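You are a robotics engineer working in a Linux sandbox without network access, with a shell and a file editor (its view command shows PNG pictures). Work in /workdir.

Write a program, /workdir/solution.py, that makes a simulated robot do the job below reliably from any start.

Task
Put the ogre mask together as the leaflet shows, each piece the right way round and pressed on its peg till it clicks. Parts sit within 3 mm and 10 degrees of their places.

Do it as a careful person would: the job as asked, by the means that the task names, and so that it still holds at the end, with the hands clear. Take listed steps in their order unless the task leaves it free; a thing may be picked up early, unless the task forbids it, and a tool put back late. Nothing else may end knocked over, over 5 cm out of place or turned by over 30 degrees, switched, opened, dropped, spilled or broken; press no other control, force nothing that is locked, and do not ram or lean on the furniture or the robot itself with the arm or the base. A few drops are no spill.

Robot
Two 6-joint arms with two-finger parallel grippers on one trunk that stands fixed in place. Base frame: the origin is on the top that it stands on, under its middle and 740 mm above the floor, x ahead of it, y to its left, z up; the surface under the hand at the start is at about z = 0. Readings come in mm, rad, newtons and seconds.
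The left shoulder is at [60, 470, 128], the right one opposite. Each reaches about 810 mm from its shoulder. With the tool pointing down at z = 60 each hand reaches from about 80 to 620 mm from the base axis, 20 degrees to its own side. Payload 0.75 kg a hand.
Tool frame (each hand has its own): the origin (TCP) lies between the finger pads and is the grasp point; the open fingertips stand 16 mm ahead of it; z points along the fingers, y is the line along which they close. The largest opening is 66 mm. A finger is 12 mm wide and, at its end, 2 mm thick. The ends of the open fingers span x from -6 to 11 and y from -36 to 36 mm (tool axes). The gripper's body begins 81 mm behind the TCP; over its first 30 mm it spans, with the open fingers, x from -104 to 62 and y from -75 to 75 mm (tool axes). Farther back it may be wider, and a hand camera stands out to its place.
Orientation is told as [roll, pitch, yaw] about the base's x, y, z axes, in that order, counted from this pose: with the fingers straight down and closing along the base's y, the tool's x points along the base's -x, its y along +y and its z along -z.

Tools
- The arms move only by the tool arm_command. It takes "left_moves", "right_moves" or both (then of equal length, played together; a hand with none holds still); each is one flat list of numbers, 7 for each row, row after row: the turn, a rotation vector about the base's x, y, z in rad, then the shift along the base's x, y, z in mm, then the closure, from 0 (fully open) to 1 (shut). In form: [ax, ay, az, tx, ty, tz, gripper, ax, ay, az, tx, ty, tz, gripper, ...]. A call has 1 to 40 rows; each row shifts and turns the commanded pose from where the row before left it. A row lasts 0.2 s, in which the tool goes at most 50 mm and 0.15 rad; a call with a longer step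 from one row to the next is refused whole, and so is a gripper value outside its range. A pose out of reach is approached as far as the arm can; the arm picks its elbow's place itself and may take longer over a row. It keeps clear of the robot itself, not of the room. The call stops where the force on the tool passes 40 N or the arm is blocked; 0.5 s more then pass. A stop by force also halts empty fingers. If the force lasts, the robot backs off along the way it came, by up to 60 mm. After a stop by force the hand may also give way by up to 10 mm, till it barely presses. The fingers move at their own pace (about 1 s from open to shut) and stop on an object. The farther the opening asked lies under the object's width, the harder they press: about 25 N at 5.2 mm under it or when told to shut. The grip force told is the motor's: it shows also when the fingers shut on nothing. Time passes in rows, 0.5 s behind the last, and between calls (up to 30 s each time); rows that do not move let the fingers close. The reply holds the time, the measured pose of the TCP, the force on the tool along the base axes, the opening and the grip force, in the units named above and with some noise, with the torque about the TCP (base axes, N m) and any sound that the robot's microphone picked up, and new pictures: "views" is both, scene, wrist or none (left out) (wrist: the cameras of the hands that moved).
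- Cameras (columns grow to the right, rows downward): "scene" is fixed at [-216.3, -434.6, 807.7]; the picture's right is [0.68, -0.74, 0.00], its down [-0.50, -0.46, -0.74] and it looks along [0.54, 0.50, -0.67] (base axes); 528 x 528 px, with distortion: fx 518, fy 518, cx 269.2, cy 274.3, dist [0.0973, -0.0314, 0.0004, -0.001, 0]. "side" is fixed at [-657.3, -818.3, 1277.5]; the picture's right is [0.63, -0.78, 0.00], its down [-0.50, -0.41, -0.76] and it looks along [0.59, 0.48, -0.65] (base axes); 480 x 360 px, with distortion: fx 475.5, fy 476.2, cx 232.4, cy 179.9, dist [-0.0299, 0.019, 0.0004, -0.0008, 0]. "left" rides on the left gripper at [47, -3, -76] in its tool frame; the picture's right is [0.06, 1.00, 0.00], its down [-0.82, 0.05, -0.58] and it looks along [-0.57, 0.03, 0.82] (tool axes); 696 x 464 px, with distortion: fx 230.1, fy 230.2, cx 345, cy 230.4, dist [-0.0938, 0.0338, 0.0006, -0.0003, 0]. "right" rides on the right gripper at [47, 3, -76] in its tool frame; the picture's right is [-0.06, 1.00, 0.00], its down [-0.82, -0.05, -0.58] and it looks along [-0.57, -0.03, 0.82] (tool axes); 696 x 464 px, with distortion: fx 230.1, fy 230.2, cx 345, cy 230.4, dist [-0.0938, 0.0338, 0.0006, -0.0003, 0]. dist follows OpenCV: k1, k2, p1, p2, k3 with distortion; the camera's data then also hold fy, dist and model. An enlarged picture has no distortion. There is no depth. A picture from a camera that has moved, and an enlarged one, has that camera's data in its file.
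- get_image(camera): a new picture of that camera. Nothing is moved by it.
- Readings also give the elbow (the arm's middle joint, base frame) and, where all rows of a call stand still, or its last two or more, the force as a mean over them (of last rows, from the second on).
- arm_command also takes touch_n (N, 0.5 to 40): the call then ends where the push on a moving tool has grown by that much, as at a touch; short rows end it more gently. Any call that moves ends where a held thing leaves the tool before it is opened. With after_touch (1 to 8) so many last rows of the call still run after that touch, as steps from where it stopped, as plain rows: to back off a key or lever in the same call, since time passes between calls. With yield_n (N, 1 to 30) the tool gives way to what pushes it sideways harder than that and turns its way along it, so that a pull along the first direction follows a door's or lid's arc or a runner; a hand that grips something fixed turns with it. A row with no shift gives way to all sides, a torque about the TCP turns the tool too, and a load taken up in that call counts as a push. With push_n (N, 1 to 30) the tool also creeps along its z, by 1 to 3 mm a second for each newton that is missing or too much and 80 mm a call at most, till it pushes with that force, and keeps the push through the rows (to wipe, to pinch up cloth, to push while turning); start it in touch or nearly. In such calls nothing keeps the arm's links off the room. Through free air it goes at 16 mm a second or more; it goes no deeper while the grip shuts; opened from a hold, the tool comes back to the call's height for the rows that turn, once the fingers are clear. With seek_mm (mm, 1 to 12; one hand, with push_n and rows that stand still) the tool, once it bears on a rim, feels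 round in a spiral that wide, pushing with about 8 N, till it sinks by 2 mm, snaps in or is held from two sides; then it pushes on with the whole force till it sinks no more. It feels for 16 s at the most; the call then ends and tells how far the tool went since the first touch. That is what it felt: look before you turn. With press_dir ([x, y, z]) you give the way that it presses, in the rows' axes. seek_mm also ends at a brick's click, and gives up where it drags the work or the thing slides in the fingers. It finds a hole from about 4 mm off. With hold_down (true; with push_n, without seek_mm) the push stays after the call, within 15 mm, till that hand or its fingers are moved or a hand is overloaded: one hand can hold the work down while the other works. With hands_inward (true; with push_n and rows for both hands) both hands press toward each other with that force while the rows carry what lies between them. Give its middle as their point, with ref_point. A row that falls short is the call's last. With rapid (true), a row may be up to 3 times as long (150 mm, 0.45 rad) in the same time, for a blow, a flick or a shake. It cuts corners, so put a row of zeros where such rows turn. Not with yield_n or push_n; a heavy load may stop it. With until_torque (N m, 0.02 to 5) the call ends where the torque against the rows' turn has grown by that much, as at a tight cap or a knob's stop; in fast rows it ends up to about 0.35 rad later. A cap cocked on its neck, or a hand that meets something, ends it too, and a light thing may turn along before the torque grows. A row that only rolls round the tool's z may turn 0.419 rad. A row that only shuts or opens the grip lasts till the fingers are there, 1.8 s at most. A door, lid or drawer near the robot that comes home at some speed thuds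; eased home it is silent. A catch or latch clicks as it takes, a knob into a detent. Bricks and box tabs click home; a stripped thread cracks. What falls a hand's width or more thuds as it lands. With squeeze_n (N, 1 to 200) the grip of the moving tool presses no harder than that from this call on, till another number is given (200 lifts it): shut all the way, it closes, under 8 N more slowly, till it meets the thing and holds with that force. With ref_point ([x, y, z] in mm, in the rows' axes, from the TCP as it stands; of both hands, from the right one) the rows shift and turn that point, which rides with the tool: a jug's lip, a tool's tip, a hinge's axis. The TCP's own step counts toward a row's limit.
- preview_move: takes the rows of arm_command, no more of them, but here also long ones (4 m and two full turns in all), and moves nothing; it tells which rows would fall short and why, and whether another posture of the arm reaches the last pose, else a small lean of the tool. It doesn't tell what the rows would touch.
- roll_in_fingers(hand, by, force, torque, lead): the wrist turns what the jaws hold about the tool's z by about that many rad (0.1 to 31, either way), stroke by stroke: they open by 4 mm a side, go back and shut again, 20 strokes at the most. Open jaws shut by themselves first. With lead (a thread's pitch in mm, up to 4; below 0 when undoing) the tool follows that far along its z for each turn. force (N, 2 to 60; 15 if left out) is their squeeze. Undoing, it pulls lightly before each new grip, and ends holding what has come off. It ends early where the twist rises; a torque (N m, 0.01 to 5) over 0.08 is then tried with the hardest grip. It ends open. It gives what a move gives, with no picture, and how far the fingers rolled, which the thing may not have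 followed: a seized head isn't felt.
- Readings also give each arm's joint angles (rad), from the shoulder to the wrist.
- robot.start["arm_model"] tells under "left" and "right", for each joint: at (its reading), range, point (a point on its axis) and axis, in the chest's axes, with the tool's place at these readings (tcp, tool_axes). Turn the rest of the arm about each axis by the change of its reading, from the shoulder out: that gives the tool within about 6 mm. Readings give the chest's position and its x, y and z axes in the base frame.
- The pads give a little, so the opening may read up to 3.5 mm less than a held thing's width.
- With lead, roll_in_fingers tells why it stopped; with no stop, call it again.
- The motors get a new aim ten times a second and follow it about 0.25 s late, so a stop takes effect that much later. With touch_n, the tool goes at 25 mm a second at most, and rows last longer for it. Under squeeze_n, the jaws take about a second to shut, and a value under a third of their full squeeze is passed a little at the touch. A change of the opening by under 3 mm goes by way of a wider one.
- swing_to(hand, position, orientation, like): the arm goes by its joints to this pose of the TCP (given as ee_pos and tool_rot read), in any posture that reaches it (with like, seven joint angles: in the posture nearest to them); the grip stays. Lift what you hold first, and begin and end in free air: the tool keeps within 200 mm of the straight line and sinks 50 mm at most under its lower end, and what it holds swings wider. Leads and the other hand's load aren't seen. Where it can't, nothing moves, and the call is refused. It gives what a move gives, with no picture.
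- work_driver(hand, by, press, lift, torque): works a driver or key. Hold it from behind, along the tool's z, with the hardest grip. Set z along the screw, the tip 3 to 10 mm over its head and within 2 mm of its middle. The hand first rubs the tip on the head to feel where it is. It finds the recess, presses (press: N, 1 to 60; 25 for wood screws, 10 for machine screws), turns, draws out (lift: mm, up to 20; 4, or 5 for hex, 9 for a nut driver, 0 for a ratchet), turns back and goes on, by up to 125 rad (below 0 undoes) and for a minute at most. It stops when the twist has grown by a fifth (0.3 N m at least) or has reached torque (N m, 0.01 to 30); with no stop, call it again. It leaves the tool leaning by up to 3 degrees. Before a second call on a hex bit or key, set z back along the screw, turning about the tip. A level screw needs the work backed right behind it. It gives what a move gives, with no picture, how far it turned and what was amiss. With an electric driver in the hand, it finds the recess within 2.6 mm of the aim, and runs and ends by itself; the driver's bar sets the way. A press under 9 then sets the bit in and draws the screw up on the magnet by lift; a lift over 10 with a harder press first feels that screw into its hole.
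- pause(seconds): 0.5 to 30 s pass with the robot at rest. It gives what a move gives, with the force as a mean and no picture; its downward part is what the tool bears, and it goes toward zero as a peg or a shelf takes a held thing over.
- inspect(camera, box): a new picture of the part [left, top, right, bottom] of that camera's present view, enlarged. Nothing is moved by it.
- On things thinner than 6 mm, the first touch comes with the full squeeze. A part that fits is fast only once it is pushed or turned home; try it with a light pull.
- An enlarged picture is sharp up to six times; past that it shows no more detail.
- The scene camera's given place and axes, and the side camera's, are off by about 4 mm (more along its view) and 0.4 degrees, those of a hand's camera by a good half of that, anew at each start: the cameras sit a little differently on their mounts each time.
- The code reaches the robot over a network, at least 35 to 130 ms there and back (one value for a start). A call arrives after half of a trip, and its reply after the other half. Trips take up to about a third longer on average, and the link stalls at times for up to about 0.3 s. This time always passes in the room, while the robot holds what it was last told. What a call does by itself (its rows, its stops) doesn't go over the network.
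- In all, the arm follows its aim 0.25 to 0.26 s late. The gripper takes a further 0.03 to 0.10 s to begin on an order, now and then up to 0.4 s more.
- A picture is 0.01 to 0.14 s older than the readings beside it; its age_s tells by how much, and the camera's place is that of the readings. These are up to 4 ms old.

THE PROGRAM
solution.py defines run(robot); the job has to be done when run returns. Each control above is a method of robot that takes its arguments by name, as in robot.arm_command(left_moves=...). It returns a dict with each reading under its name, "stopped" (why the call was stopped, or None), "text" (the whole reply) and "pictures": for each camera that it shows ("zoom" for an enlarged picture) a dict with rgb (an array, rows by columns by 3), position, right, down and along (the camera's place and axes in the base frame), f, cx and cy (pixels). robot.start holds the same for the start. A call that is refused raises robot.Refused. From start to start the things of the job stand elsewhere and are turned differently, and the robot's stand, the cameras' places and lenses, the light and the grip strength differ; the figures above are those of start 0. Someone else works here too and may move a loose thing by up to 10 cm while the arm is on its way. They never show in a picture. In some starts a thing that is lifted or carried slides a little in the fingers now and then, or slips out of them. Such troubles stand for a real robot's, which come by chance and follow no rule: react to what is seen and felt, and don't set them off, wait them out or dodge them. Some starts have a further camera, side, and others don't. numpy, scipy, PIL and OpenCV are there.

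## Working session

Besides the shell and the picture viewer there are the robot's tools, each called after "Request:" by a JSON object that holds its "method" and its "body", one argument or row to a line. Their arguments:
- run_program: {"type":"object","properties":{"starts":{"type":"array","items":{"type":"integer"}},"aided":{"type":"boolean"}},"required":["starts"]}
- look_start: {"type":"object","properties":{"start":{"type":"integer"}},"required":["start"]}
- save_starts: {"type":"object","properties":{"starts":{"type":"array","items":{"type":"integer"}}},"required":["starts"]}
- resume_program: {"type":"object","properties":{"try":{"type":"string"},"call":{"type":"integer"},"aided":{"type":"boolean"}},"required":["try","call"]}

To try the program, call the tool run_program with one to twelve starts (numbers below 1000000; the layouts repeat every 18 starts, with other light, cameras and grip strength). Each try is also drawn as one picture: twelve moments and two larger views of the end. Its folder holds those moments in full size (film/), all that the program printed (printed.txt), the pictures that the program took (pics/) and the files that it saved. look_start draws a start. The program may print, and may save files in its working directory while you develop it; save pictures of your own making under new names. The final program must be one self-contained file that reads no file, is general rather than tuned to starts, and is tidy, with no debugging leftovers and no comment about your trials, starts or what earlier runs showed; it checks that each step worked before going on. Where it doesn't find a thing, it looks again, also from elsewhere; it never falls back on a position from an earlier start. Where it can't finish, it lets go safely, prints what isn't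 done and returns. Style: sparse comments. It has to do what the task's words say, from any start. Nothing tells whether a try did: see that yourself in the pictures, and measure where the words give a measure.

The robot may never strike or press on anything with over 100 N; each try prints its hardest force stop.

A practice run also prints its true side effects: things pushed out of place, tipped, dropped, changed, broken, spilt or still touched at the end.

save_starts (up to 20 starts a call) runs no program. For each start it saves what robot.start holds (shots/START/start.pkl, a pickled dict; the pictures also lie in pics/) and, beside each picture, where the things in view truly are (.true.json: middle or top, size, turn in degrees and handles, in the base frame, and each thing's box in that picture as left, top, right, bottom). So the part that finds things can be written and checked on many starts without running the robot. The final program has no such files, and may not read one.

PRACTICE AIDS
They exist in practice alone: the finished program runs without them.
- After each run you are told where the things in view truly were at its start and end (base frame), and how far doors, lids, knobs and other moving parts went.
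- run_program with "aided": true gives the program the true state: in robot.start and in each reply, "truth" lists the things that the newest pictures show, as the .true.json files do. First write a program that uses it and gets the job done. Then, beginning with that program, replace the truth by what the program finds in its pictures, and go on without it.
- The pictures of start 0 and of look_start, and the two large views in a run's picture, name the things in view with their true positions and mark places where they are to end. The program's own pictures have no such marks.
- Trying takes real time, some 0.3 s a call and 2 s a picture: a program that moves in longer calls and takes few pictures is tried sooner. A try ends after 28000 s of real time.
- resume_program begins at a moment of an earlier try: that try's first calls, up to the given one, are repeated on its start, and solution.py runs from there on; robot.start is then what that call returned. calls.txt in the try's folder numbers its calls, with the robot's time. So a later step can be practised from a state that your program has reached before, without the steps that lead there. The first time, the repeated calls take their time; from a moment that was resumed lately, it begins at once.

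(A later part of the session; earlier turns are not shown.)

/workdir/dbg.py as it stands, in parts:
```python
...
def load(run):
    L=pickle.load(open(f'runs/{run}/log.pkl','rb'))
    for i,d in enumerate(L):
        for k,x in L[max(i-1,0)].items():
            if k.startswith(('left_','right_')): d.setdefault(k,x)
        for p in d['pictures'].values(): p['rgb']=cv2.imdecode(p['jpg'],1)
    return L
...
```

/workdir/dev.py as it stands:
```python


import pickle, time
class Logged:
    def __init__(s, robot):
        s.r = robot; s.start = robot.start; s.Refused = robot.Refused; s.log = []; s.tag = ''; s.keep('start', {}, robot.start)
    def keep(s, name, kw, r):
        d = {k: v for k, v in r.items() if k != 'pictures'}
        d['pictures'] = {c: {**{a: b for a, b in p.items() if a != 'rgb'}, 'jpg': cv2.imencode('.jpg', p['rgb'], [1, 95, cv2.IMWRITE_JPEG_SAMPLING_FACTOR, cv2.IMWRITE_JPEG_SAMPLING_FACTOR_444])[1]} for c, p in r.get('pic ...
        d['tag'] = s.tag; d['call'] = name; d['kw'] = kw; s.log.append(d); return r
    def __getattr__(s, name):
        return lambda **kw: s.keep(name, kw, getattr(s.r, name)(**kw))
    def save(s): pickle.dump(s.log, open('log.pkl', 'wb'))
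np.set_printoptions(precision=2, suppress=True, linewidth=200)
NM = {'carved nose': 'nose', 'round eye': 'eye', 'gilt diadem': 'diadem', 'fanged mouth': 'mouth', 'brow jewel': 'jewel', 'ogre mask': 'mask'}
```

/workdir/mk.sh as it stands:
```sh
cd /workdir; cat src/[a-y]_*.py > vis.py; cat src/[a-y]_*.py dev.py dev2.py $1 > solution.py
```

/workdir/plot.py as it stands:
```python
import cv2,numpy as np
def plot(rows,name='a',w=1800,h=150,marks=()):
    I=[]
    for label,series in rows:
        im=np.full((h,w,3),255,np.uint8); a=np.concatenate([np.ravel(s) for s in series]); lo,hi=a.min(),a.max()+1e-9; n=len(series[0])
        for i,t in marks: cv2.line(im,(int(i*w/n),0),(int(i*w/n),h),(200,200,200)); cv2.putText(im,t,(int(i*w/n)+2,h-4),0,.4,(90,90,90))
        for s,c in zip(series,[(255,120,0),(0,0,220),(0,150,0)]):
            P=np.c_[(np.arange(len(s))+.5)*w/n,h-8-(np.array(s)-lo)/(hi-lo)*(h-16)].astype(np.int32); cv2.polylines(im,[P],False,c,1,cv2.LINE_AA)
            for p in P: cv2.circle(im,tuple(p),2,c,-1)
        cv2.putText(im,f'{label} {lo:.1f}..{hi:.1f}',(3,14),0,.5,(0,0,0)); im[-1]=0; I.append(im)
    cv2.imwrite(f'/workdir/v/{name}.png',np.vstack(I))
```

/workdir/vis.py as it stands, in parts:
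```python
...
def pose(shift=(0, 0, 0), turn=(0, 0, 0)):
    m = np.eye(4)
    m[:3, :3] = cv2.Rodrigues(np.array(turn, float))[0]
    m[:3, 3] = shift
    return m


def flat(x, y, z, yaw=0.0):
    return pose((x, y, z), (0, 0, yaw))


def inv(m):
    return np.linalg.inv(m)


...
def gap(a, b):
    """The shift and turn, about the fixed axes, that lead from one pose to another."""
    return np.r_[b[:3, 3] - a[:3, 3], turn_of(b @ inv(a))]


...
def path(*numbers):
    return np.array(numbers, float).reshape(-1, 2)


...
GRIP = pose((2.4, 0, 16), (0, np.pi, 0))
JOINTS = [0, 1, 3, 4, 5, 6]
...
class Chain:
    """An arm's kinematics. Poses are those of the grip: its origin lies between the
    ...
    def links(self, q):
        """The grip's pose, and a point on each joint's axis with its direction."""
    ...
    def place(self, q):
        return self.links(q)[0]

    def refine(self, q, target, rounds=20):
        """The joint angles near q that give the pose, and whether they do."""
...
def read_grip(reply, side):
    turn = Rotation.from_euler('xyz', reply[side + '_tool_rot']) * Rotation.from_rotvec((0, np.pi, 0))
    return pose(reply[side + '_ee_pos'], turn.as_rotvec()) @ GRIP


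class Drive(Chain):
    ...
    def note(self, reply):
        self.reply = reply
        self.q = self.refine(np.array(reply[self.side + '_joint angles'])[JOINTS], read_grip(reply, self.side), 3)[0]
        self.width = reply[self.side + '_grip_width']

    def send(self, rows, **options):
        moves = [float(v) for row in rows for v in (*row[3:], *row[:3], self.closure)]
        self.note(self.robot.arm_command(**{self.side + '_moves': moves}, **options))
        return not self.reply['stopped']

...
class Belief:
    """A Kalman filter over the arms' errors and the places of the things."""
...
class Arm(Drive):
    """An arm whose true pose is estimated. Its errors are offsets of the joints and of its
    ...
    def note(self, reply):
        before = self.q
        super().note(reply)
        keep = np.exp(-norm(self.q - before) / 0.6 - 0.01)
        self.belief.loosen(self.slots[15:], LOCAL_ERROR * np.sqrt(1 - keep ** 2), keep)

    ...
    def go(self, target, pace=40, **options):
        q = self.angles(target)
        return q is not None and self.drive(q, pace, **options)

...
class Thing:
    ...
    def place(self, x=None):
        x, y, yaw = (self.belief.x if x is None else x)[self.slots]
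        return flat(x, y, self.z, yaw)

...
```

View /workdir/v/a.png

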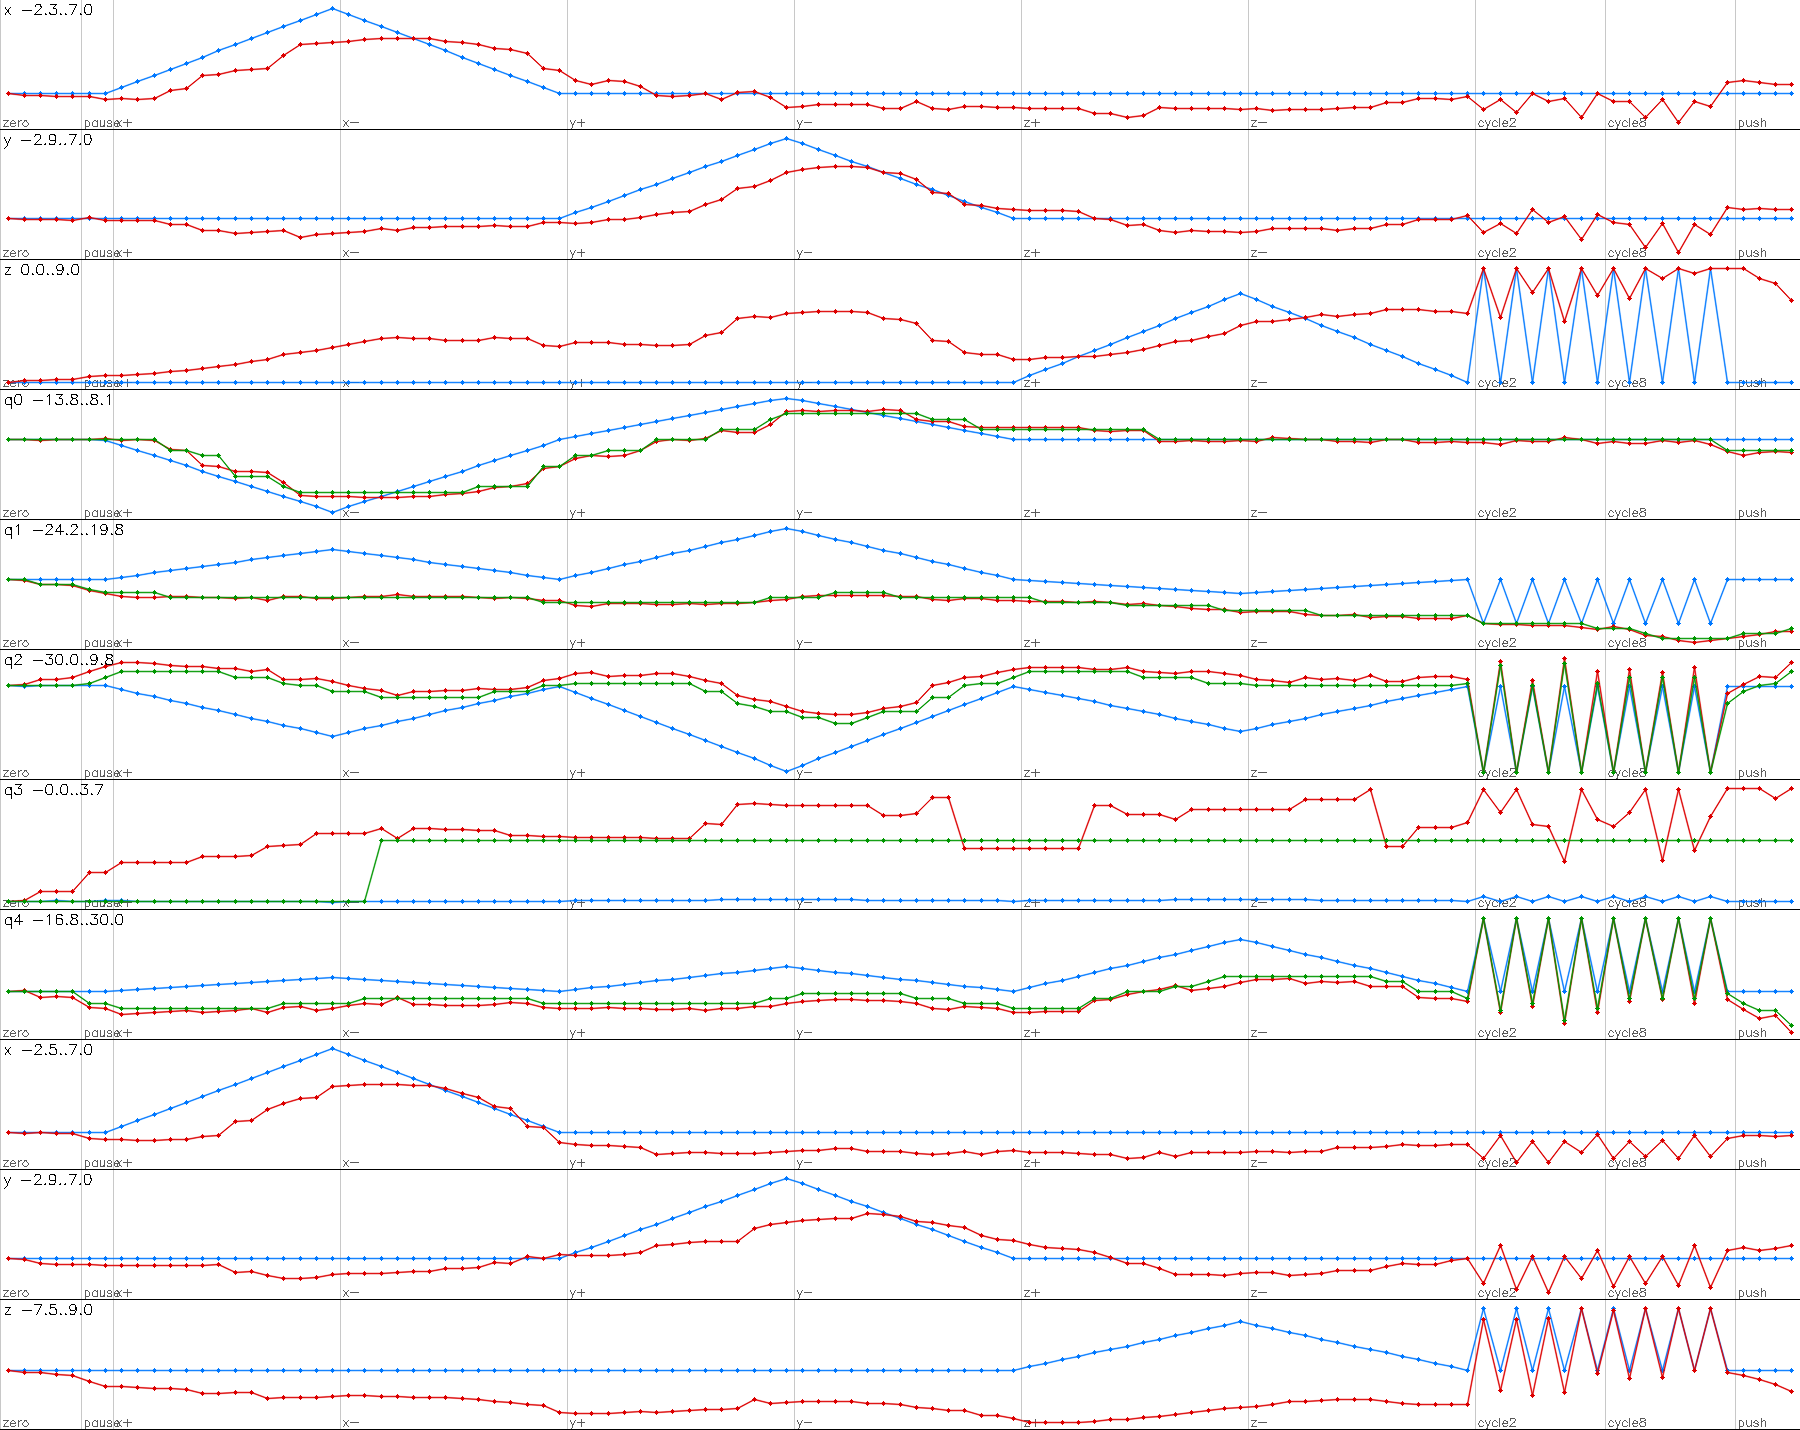

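```bash
cd /workdir && cat > k9.py <<'E'
from dbg import *
import sys
def track(run,side):
    L=load(run); C=Chain(L[0],side); out=[]
    cmd=read_grip(L[0],side)@inv(GRIP); cmd[:3,:3]=pose(turn=(0,np.pi,0))[:3,:3]
    q=C.refine(np.array(L[0][side+'_joint angles'])[JOINTS],read_grip(L[0],side),3)[0]; qc=C.refine(q,cmd@GRIP)[0]
    for i,d in enumerate(L):
        if d['call'] not in('arm_command','pause','swing_to'): continue
        q0=q; q=C.refine(np.array(d[side+'_joint angles'])[JOINTS],read_grip(d,side),3)[0]; path=[qc]
        for r in np.reshape(d['kw'].get(side+'_moves',[]),(-1,7)):
            cmd[:3,:3]=pose(turn=r[:3])[:3,:3]@cmd[:3,:3]; cmd[:3,3]+=r[3:6]; qc=C.refine(qc,cmd@GRIP)[0]; path.append(qc)
        bad=bool(d['stopped']) or 'out of reach' in d['text'] or 'push_n' in d['kw'] or d['call']=='swing_to'
        if bad: cmd=read_grip(d,side)@inv(GRIP); qc=q
        g,P,A=C.links(q); tcp=(g@inv(GRIP))[:3,3]
        F=np.array(d.get(side+'_mean force',d[side+'_ft_force'])); M=np.array(d[side+'_wrist_torque'])
        tau=np.cross(A,tcp-P)@F/1e3+A@M
        out.append(dict(i=i,q=q,q0=q0,qc=qc.copy(),path=np.array(path),tau=tau,bad=bad,n=len(path)-1,tag=d['tag'],F=F,t=d['clock']))
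    return out
if __name__=='__main__':
    np.set_printoptions(precision=0,suppress=True)
    for run in ('015_start1','015_start4'):
        T=track(run,'right'); T=[t for t in T if t['tag']!='push']
        lead=np.array([t['qc']-t['q'] for t in T]); tau=np.array([t['tau'] for t in T])
        for j in range(6):
            k,c=np.polyfit(lead[:,j],tau[:,j],1); print(run,j,f'kp {k:.0f} zero-lead {-c/k*1e3:.1f} res {np.std(tau[:,j]-k*lead[:,j]-c)/abs(k)*1e3:.1f} range {lead[:,j].min()*1e3:.0f} {lead[:,j].max()*1e3:.0f}')
    for t in track('014_start1','right')[:45]:
        if t['n']: print(t['i'],t['n'],'moved',(t['q']-t['q0'])*1e3,'lead',(t['qc']-t['q'])*1e3,'tau',t['tau']*100,t['bad'] or '')
E
python3 k9.py
```

```text
015_start1 0 kp 6 zero-lead 13.7 res 6.3 range -2 8
015_start1 1 kp 3 zero-lead 43.9 res 84.1 range -23 4
015_start1 2 kp 19 zero-lead 145.9 res 32.4 range -4 26
015_start1 3 kp 5 zero-lead 5.7 res 5.6 range -7 -2
015_start1 4 kp -36 zero-lead -74.1 res 10.7 range -35 -14
015_start1 5 kp -3 zero-lead 2.7 res 8.5 range -1 9
015_start4 0 kp -5 zero-lead -16.7 res 9.5 range -3 7
015_start4 1 kp -1 zero-lead -1118.3 res 341.9 range -22 7
015_start4 2 kp -4 zero-lead -108.7 res 119.9 range -6 29
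015_start4 3 kp -6 zero-lead -6.7 res 4.8 range -11 -1
015_start4 4 kp -18 zero-lead -19.5 res 16.1 range -33 -16
015_start4 5 kp -2 zero-lead 12.6 res 9.6 range -4 15
2 11 moved [-475. -688.  839.   12. -171. -869.] lead [ -2. -14.  30.  -2. -25.  -4.] tau [ -18.  -40. -279.  -18. -172.    1.] 
4 13 moved [ 502.  172.   10.   71. -463. -339.] lead [  6.  10.   1.  -4. -28.   7.] tau [ 15.  30. 206.  -7. 139.  -1.] 
6 12 moved [ -191.   266.  -330.   210.   322. -1210.] lead [ -1.  -3.  14.   2. -34.  -5.] tau [ 86.  53. 294. -23. 161.  -2.] 
8 25 moved [ 502.  -42.   48. -613.  -32. 2784.] lead [  8.   4.   6.  -7. -16.  21.] tau [-64.  42. 216.  13. 121.  -1.] 
10 16 moved [ -247.   114.  -200.   324.   140. -1300.] lead [ -3.   0.   7.  -1. -18.  -2.] tau [ -8. 107. 341.  -2. 180.   4.] 
12 1 moved [-0.  1. -2. -0.  1. -0.] lead [ -2.  -0.   8.  -1. -19.  -1.] tau [  1.  92. 305.  -3. 165.  -0.] 
13 8 moved [  69.  662. -796.   -5.  132. -507.] lead [  5. -15.  21.  -9. -29.   2.] tau [ 37. 233. 261.   7. 158.  -1.] 
15 3 moved [  16.   -8.  113.  -14. -113.   47.] lead [  5. -35.  14.  -9. -22.  10.] tau [ 46. 311. 342.  27. 209.  -4.] 
17 3 moved [ -1.   1.  36.   6. -38. -36.] lead [  1. -15.   6.  -7. -17.   4.] tau [ 45. 295. 324.  21. 182.  -2.] 
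19 7 moved [  0.  12.  44.  -8. -66.   1.] lead [ -0.  -8.  19.  -9. -31.   2.] tau [ 41. 343. 370.  23. 212.   1.] 
20 1 moved [ 12. -22.  -3.   3.  -4.  -0.] lead [-12.  14.  22. -12. -27.   3.] tau [  87. -567. -279.   28.   36.    1.] 
22 5 moved [ -28.   32. -226.   -7.  243.   -8.] lead [  4. -13.  19.  -8. -23.   8.] tau [  85. -632. -339.   24.  -20.    2.] 
23 7 moved [ -53. -633. 1009.   -1. -400.   91.] lead [  3. -18.  14.  -2. -26.  12.] tau [  68. -424. -269.   17.   32.   -5.] 
25 6 moved [  -1.   31.   68.    6. -101.    3.] lead [  0.  12.   7.  -3. -28.  -0.] tau [  61. -426. -262.   33.   28.    3.] 
27 4 moved [ -2.  19.  11.  -0. -30. -13.] lead [  0.  12.   7.  -9. -25.  10.] tau [  66. -420. -251.   24.   34.   -2.] 
29 2 moved [-1.  5. -0. -7.  3. 16.] lead [  1.   8.   7.  -7. -19.   8.] tau [  71. -466. -295.   17.  -11.   -7.] 
30 2 moved [  1.   1.  -1.   8.  -4. -13.] lead [  0.   6.   9.  -6. -26.   7.] tau [  65. -423. -252.   14.   33.   -1.] 
31 2 moved [-1. -2.  2. -7.  6.  9.] lead [  1.   8.   7. -10. -22.   9.] tau [  64. -474. -303.   28.  -19.    0.] 
32 2 moved [ 1.  5. -1. -2.  0.  1.] lead [  0.   3.   8.  -1. -34.  -2.] tau [  68. -430. -258.   16.   26.   -4.] 
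33 2 moved [-1. -0. -0.  1. -6. -6.] lead [  1.   4.   9.   1. -33.  -0.] tau [  61. -450. -278.   24.    6.    3.] 
34 2 moved [ 0. -1.  2.  8. -3. -2.] lead [  0.   4.   7.  -4. -22.   2.] tau [  69. -426. -254.   15.   30.   -5.] 
36 2 moved [ 0.  2.  1. -8.  3.  1.] lead [  0.   3.   6.  -9. -24.   4.] tau [  62. -474. -302.   34.  -18.    2.] 
37 2 moved [-0.  1. -2. -5. -3.  3.] lead [  0.   2.   8.  -4. -32.   3.] tau [  60. -425. -253.   32.   31.    4.] 
38 2 moved [ 0. -1.  0.  8.  1. -6.] lead [  0.   3.   8.  -3. -24.   2.] tau [  66. -451. -279.   19.    5.   -2.] 
39 2 moved [-2.  0.  0. -7.  7.  9.] lead [  2.   2.   8.  -4. -29.   3.] tau [  64. -468. -296.   14.  -12.    0.] 
40 2 moved [ -1.  -0.   0.  12. -15. -13.] lead [  2.   3.   8.  -5. -27.   3.] tau [  63. -425. -253.   18.   31.    2.] 
41 2 moved [ 2.  2. -2. -9. 14.  7.] lead [  0.   1.  10.  -5. -25.   4.] tau [  64. -480. -307.   28.  -23.    1.] 
42 2 moved [ -0.  -1.  12.   9. -23.  -6.] lead [ -2.  -7.  13.  -3. -27.   0.] tau [  64. -429. -257.   18.   25.   -0.] 
44 3 moved [-0.  0.  0.  0. -3. -2.] lead [ -2.  -4.  16.  -3. -29.   2.] tau [  67. -423. -250.   17.   32.   -3.] 
45 3 moved [-0. -0.  6.  1. -6. -1.] lead [ -1.  -1.  12.  -4. -29.   3.] tau [  69. -420. -248.   16.   33.   -5.] 
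46 3 moved [-1.  1.  4.  1. -8. -1.] lead [ -1.   1.  12.  -5. -27.   4.] tau [  70. -423. -251.   17.   30.   -6.] 
47 3 moved [ 0. -1.  3.  0. -8.  0.] lead [ -1.   5.  11.  -5. -25.   4.] tau [  67. -421. -249.   16.   31.   -3.] 
48 3 moved [ 1.  0.  2. -2. -3.  2.] lead [ -2.   8.  12.  -3. -28.   2.] tau [  65. -427. -254.   19.   25.   -1.] 
49 3 moved [-1.  3.  2.  2. -4. -2.] lead [ -1.   8.  13.  -5. -29.   4.] tau [  62. -425. -252.   20.   27.    2.] 
50 3 moved [ 1.  3. -1. -2. -3.  2.] lead [ -2.   8.  16.  -3. -31.   2.] tau [  71. -425. -251.   14.   28.   -7.] 
51 3 moved [ -1.   2.   7.   1. -10.  -1.] lead [ -0.   9.  12.  -4. -27.   4.] tau [  66. -426. -251.   22.   26.   -1.] 
52 3 moved [ 0.  3.  4. -0. -7.  1.] lead [ -1.   9.  11.  -4. -25.   3.] tau [  71. -413. -237.   16.   39.   -7.] 
53 3 moved [-1. -1.  2.  1. -3. -1.] lead [ -0.  13.  11.  -5. -28.   4.] tau [  67. -407. -232.   18.   44.   -4.] 
55 1 moved [-6. -1.  0. -3. -6. -1.] lead [  5.  14.  10.  -3. -22.   6.] tau [ -17. -480. -484.  -13. -103.   -3.] 
56 6 moved [  4. -50. -79.   1. 167.  -0.] lead [  2. -17.  -6.  -2. -13.   3.] tau [ -19. -507. -530.  -20. -155.   -2.] 
58 1 moved [ 1. -0. -6.  0.  8.  1.] lead [  1. -17.  -0.  -2. -21.   3.] tau [ 12. 202. 164.  -1.  -0.   1.] 
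59 17 moved [ 453.  179. -286.   35.  108. -976.] lead [  4.  -1.   3.  -4. -26.   3.] tau [ 40. 255. 182.   9.  19.   3.] 
61 4 moved [ 16.  15.  47. -18. -75.  21.] lead [0. 0. 0. 0. 0. 0.] tau [ 41. 286. 210.  20.  48.   3.] True
63 3 moved [-0.  1.  2.  0. -3. -0.] lead [0. 0. 0. 0. 0. 0.] tau [ 43. 286. 211.  25.  49.   1.] True
```

```bash
cd /workdir && cat > e10.py <<'E'
def main(robot):
    B = Belief(); a = Arm(robot, 'right', B); l = Arm(robot, 'left', B); Z = np.zeros(6)
    l.go(flat(270, 350, 230, -.5)); a.go(flat(300, -350, 200, .4))
    r = a.reply; T = flat(280, -100, 70, 1.2) @ inv(GRIP)
    rot = (Rotation.from_matrix(T[:3,:3]) * Rotation.from_rotvec((0, np.pi, 0)).inv()).as_euler('xyz')
    a.go(flat(280, -100, 110, 1.2))
    a.note(robot.swing_to(hand='right', position=[float(v) for v in T[:3,3]], orientation=[float(v) for v in rot])); print(a.reply['text'][:200], a.reply['right_ee_pos'], a.reply['right_tool_rot'], T[:3,3], rot)
    aim = [a.refine(a.q, T @ GRIP)[0]]; rec = []
    def to(qs, tag):
        rows = []
        for q in qs: rows.append(gap(a.place(aim[0]) @ inv(GRIP), a.place(q) @ inv(GRIP))); aim[0] = q
        a.send(rows); rec.append((tag, a.reply['clock'], aim[0].copy(), a.q.copy(), np.array(a.reply['right_joint angles'])[JOINTS]))
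    q0 = aim[0].copy()
    for i in range(4): to([q0], 'rest')
    size = np.array([4, 12, 8, 4, 5, 4]) * 1e-3
    for s in (1, 1, 1, 1, -1, -1, -1, -1, -1, -1, 1, 1, 1, 1, -1, 1, -1, -1):
        q = aim[0] + s * size * (1, -1, 1, 1, 1, 1)
        for i in range(4): to([q], f'{s:+d}' if i else ' ')
    amp = np.array([6, 28, 14, 7, 10, 8]) * 1e-3 * (1, -1, 1, 1, 1, 1)
    for s in (0, .5, .5, .5, -.5, -.5, -.5, -.5, .5, 0):
        q = aim[0] + s * size * (1, -1, 1, 1, 1, 1)
        to([q + amp * (1 - k / 9) * (-1) ** k for k in range(10) for _ in range(2)], 'dither'); to([q], 'd')
    pickle.dump(rec, open('rec.pkl', 'wb'))
E
bash mk.sh e10.py
```

```text
(no output)
```

Request:
{"method": "run_program", "body": {
  "starts": [1,4],
  "aided": true
}}

```text
start 1: the program ran to its end; ended at 126 s after 100 calls; force stops 0; side effects: none; picture: runs/016_start1/film.png
truly, at the start (base frame, mm): ogre mask middle [280.0, -110.0, 19.0], turned -99.0 degrees; carved nose middle [319.0, 33.0, 15.0], turned -90.0 degrees; round eye middle [95.0, 5.0, 10.0], turned -67.0 degrees; round eye middle [111.0, 86.0, 10.0], turned -141.0 degrees; gilt diadem middle [445.0, 58.0, 12.0], turned 45.0 degrees; eyebrow middle [153.0, 35.0, 8.0], turned -86.0 degrees; eyebrow middle [209.0, 116.0, 8.0], turned -169.0 degrees; fanged mouth middle [275.0, 257.0, 8.0], turned -25.0 degrees; moustache middle [93.0, 269.0, 8.0], turned -149.0 degrees; ear ornament middle [393.0, 174.0, 10.0], turned -107.0 degrees; ear ornament middle [316.0, 167.0, 10.0], turned 41.0 degrees; brow jewel middle [369.0, 312.0, 8.0], turned 42.0 degrees; leaflet middle [583.0, -159.0, 133.0], turned -99.0 degrees
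truly, at the end (base frame, mm): ogre mask middle [280.0, -110.0, 19.0], turned -99.0 degrees; carved nose middle [319.0, 33.0, 15.0], turned -90.0 degrees; round eye middle [95.0, 5.0, 10.0], turned -67.0 degrees; round eye middle [111.0, 86.0, 10.0], turned -141.0 degrees; gilt diadem middle [445.0, 58.0, 12.0], turned 45.0 degrees; eyebrow middle [153.0, 35.0, 8.0], turned -86.0 degrees; eyebrow middle [209.0, 116.0, 8.0], turned -169.0 degrees; fanged mouth middle [275.0, 257.0, 8.0], turned -25.0 degrees; moustache middle [93.0, 269.0, 8.0], turned -149.0 degrees; ear ornament middle [393.0, 174.0, 10.0], turned -107.0 degrees; ear ornament middle [316.0, 167.0, 10.0], turned 41.0 degrees; brow jewel middle [369.0, 312.0, 8.0], turned 42.0 degrees; leaflet middle [583.0, -159.0, 133.0], turned -99.0 degrees; desk fan speed dial middle [539.0, 679.0, 202.0], turned to 0.0 degrees (shut 0.0, open 120.0)
truly, parts that move: desk fan speed dial turns from 0 (shut) to 120 (open) degrees: 0 at the start, 0 to 0 on the way, 0 at the end
clock: 9.2
left_ee_pos: [269.3, 346.9, 251.2]
left_tool_rot: [-0.012, 0.003, -0.496]
left_ft_force: [4.5, -3.1, 2.3]
left_wrist_torque: [-0.02, -0.15, 0.0]
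left_grip_width: 65.8
left_gripper_force: 0. [281.3, -98.7, 84.1] [0.009, 0.009, 1.197] [280.87 -97.76  86.  ] [-0.   0.   1.2]

start 4: the program ran to its end; ended at 127 s after 100 calls; force stops 0; side effects: none; picture: runs/016_start4/film.png
truly, at the start (base frame, mm): ogre mask middle [308.0, -72.0, 19.0], turned -107.0 degrees; carved nose middle [330.0, 110.0, 15.0], turned -110.0 degrees; round eye middle [234.0, 150.0, 10.0], turned -152.0 degrees; round eye middle [487.0, 318.0, 10.0], turned 86.0 degrees; gilt diadem middle [640.0, 320.0, 12.0], turned -36.0 degrees; eyebrow middle [216.0, 300.0, 8.0], turned 140.0 degrees; eyebrow middle [114.0, 151.0, 8.0], turned -80.0 degrees; fanged mouth middle [97.0, 300.0, 8.0], turned 140.0 degrees; moustache middle [357.0, 207.0, 8.0], turned 133.0 degrees; ear ornament middle [464.0, 133.0, 10.0], turned -26.0 degrees; ear ornament middle [518.0, 197.0, 10.0], turned 72.0 degrees; brow jewel middle [262.0, 193.0, 8.0], turned -134.0 degrees; leaflet middle [597.0, -132.0, 133.0], turned -101.0 degrees
truly, at the end (base frame, mm): ogre mask middle [308.0, -72.0, 19.0], turned -107.0 degrees; carved nose middle [330.0, 110.0, 15.0], turned -110.0 degrees; round eye middle [234.0, 150.0, 10.0], turned -152.0 degrees; round eye middle [487.0, 318.0, 10.0], turned 86.0 degrees; gilt diadem middle [640.0, 320.0, 12.0], turned -36.0 degrees; eyebrow middle [216.0, 300.0, 8.0], turned 140.0 degrees; eyebrow middle [114.0, 151.0, 8.0], turned -80.0 degrees; fanged mouth middle [97.0, 300.0, 8.0], turned 140.0 degrees; moustache middle [357.0, 207.0, 8.0], turned 133.0 degrees; ear ornament middle [464.0, 133.0, 10.0], turned -26.0 degrees; ear ornament middle [518.0, 197.0, 10.0], turned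 72.0 degrees; brow jewel middle [262.0, 193.0, 8.0], turned -134.0 degrees; leaflet middle [597.0, -132.0, 133.0], turned -101.0 degrees
clock: 9.1
left_ee_pos: [270.3, 349.4, 246.9]
left_tool_rot: [-0.007, -0.003, -0.496]
left_ft_force: [3.9, -2.8, 3.6]
left_wrist_torque: [0.13, 0.09, 0.01]
left_grip_width: 66.3
left_gripper_force: 0. [280.4, -98.2, 84.6] [0.005, 0.004, 1.201] [280.87 -97.76  86.  ] [-0.   0.   1.2]
```

```bash
cd /workdir && cat > k10.py <<'E'
from dbg import *
from plot import plot
rows=[]
for run in ('016_start1','016_start4'):
    R=pickle.load(open(f'runs/{run}/rec.pkl','rb')); A=np.array([r[2] for r in R]); Q=np.array([r[3] for r in R]); J=np.array([r[4] for r in R]); a0=A[0].copy()
    marks=[(i,r[0][:1]) for i,r in enumerate(R) if r[0] in(' ','dither')]
    rows+=[(f'q{k}',[(X[:,k]-a0[k])*1e3 for X in (A,Q,J)]) for k in range(5)]
plot(rows,marks=marks,h=130)
E
python3 k10.py
```

```text
(no output)
```

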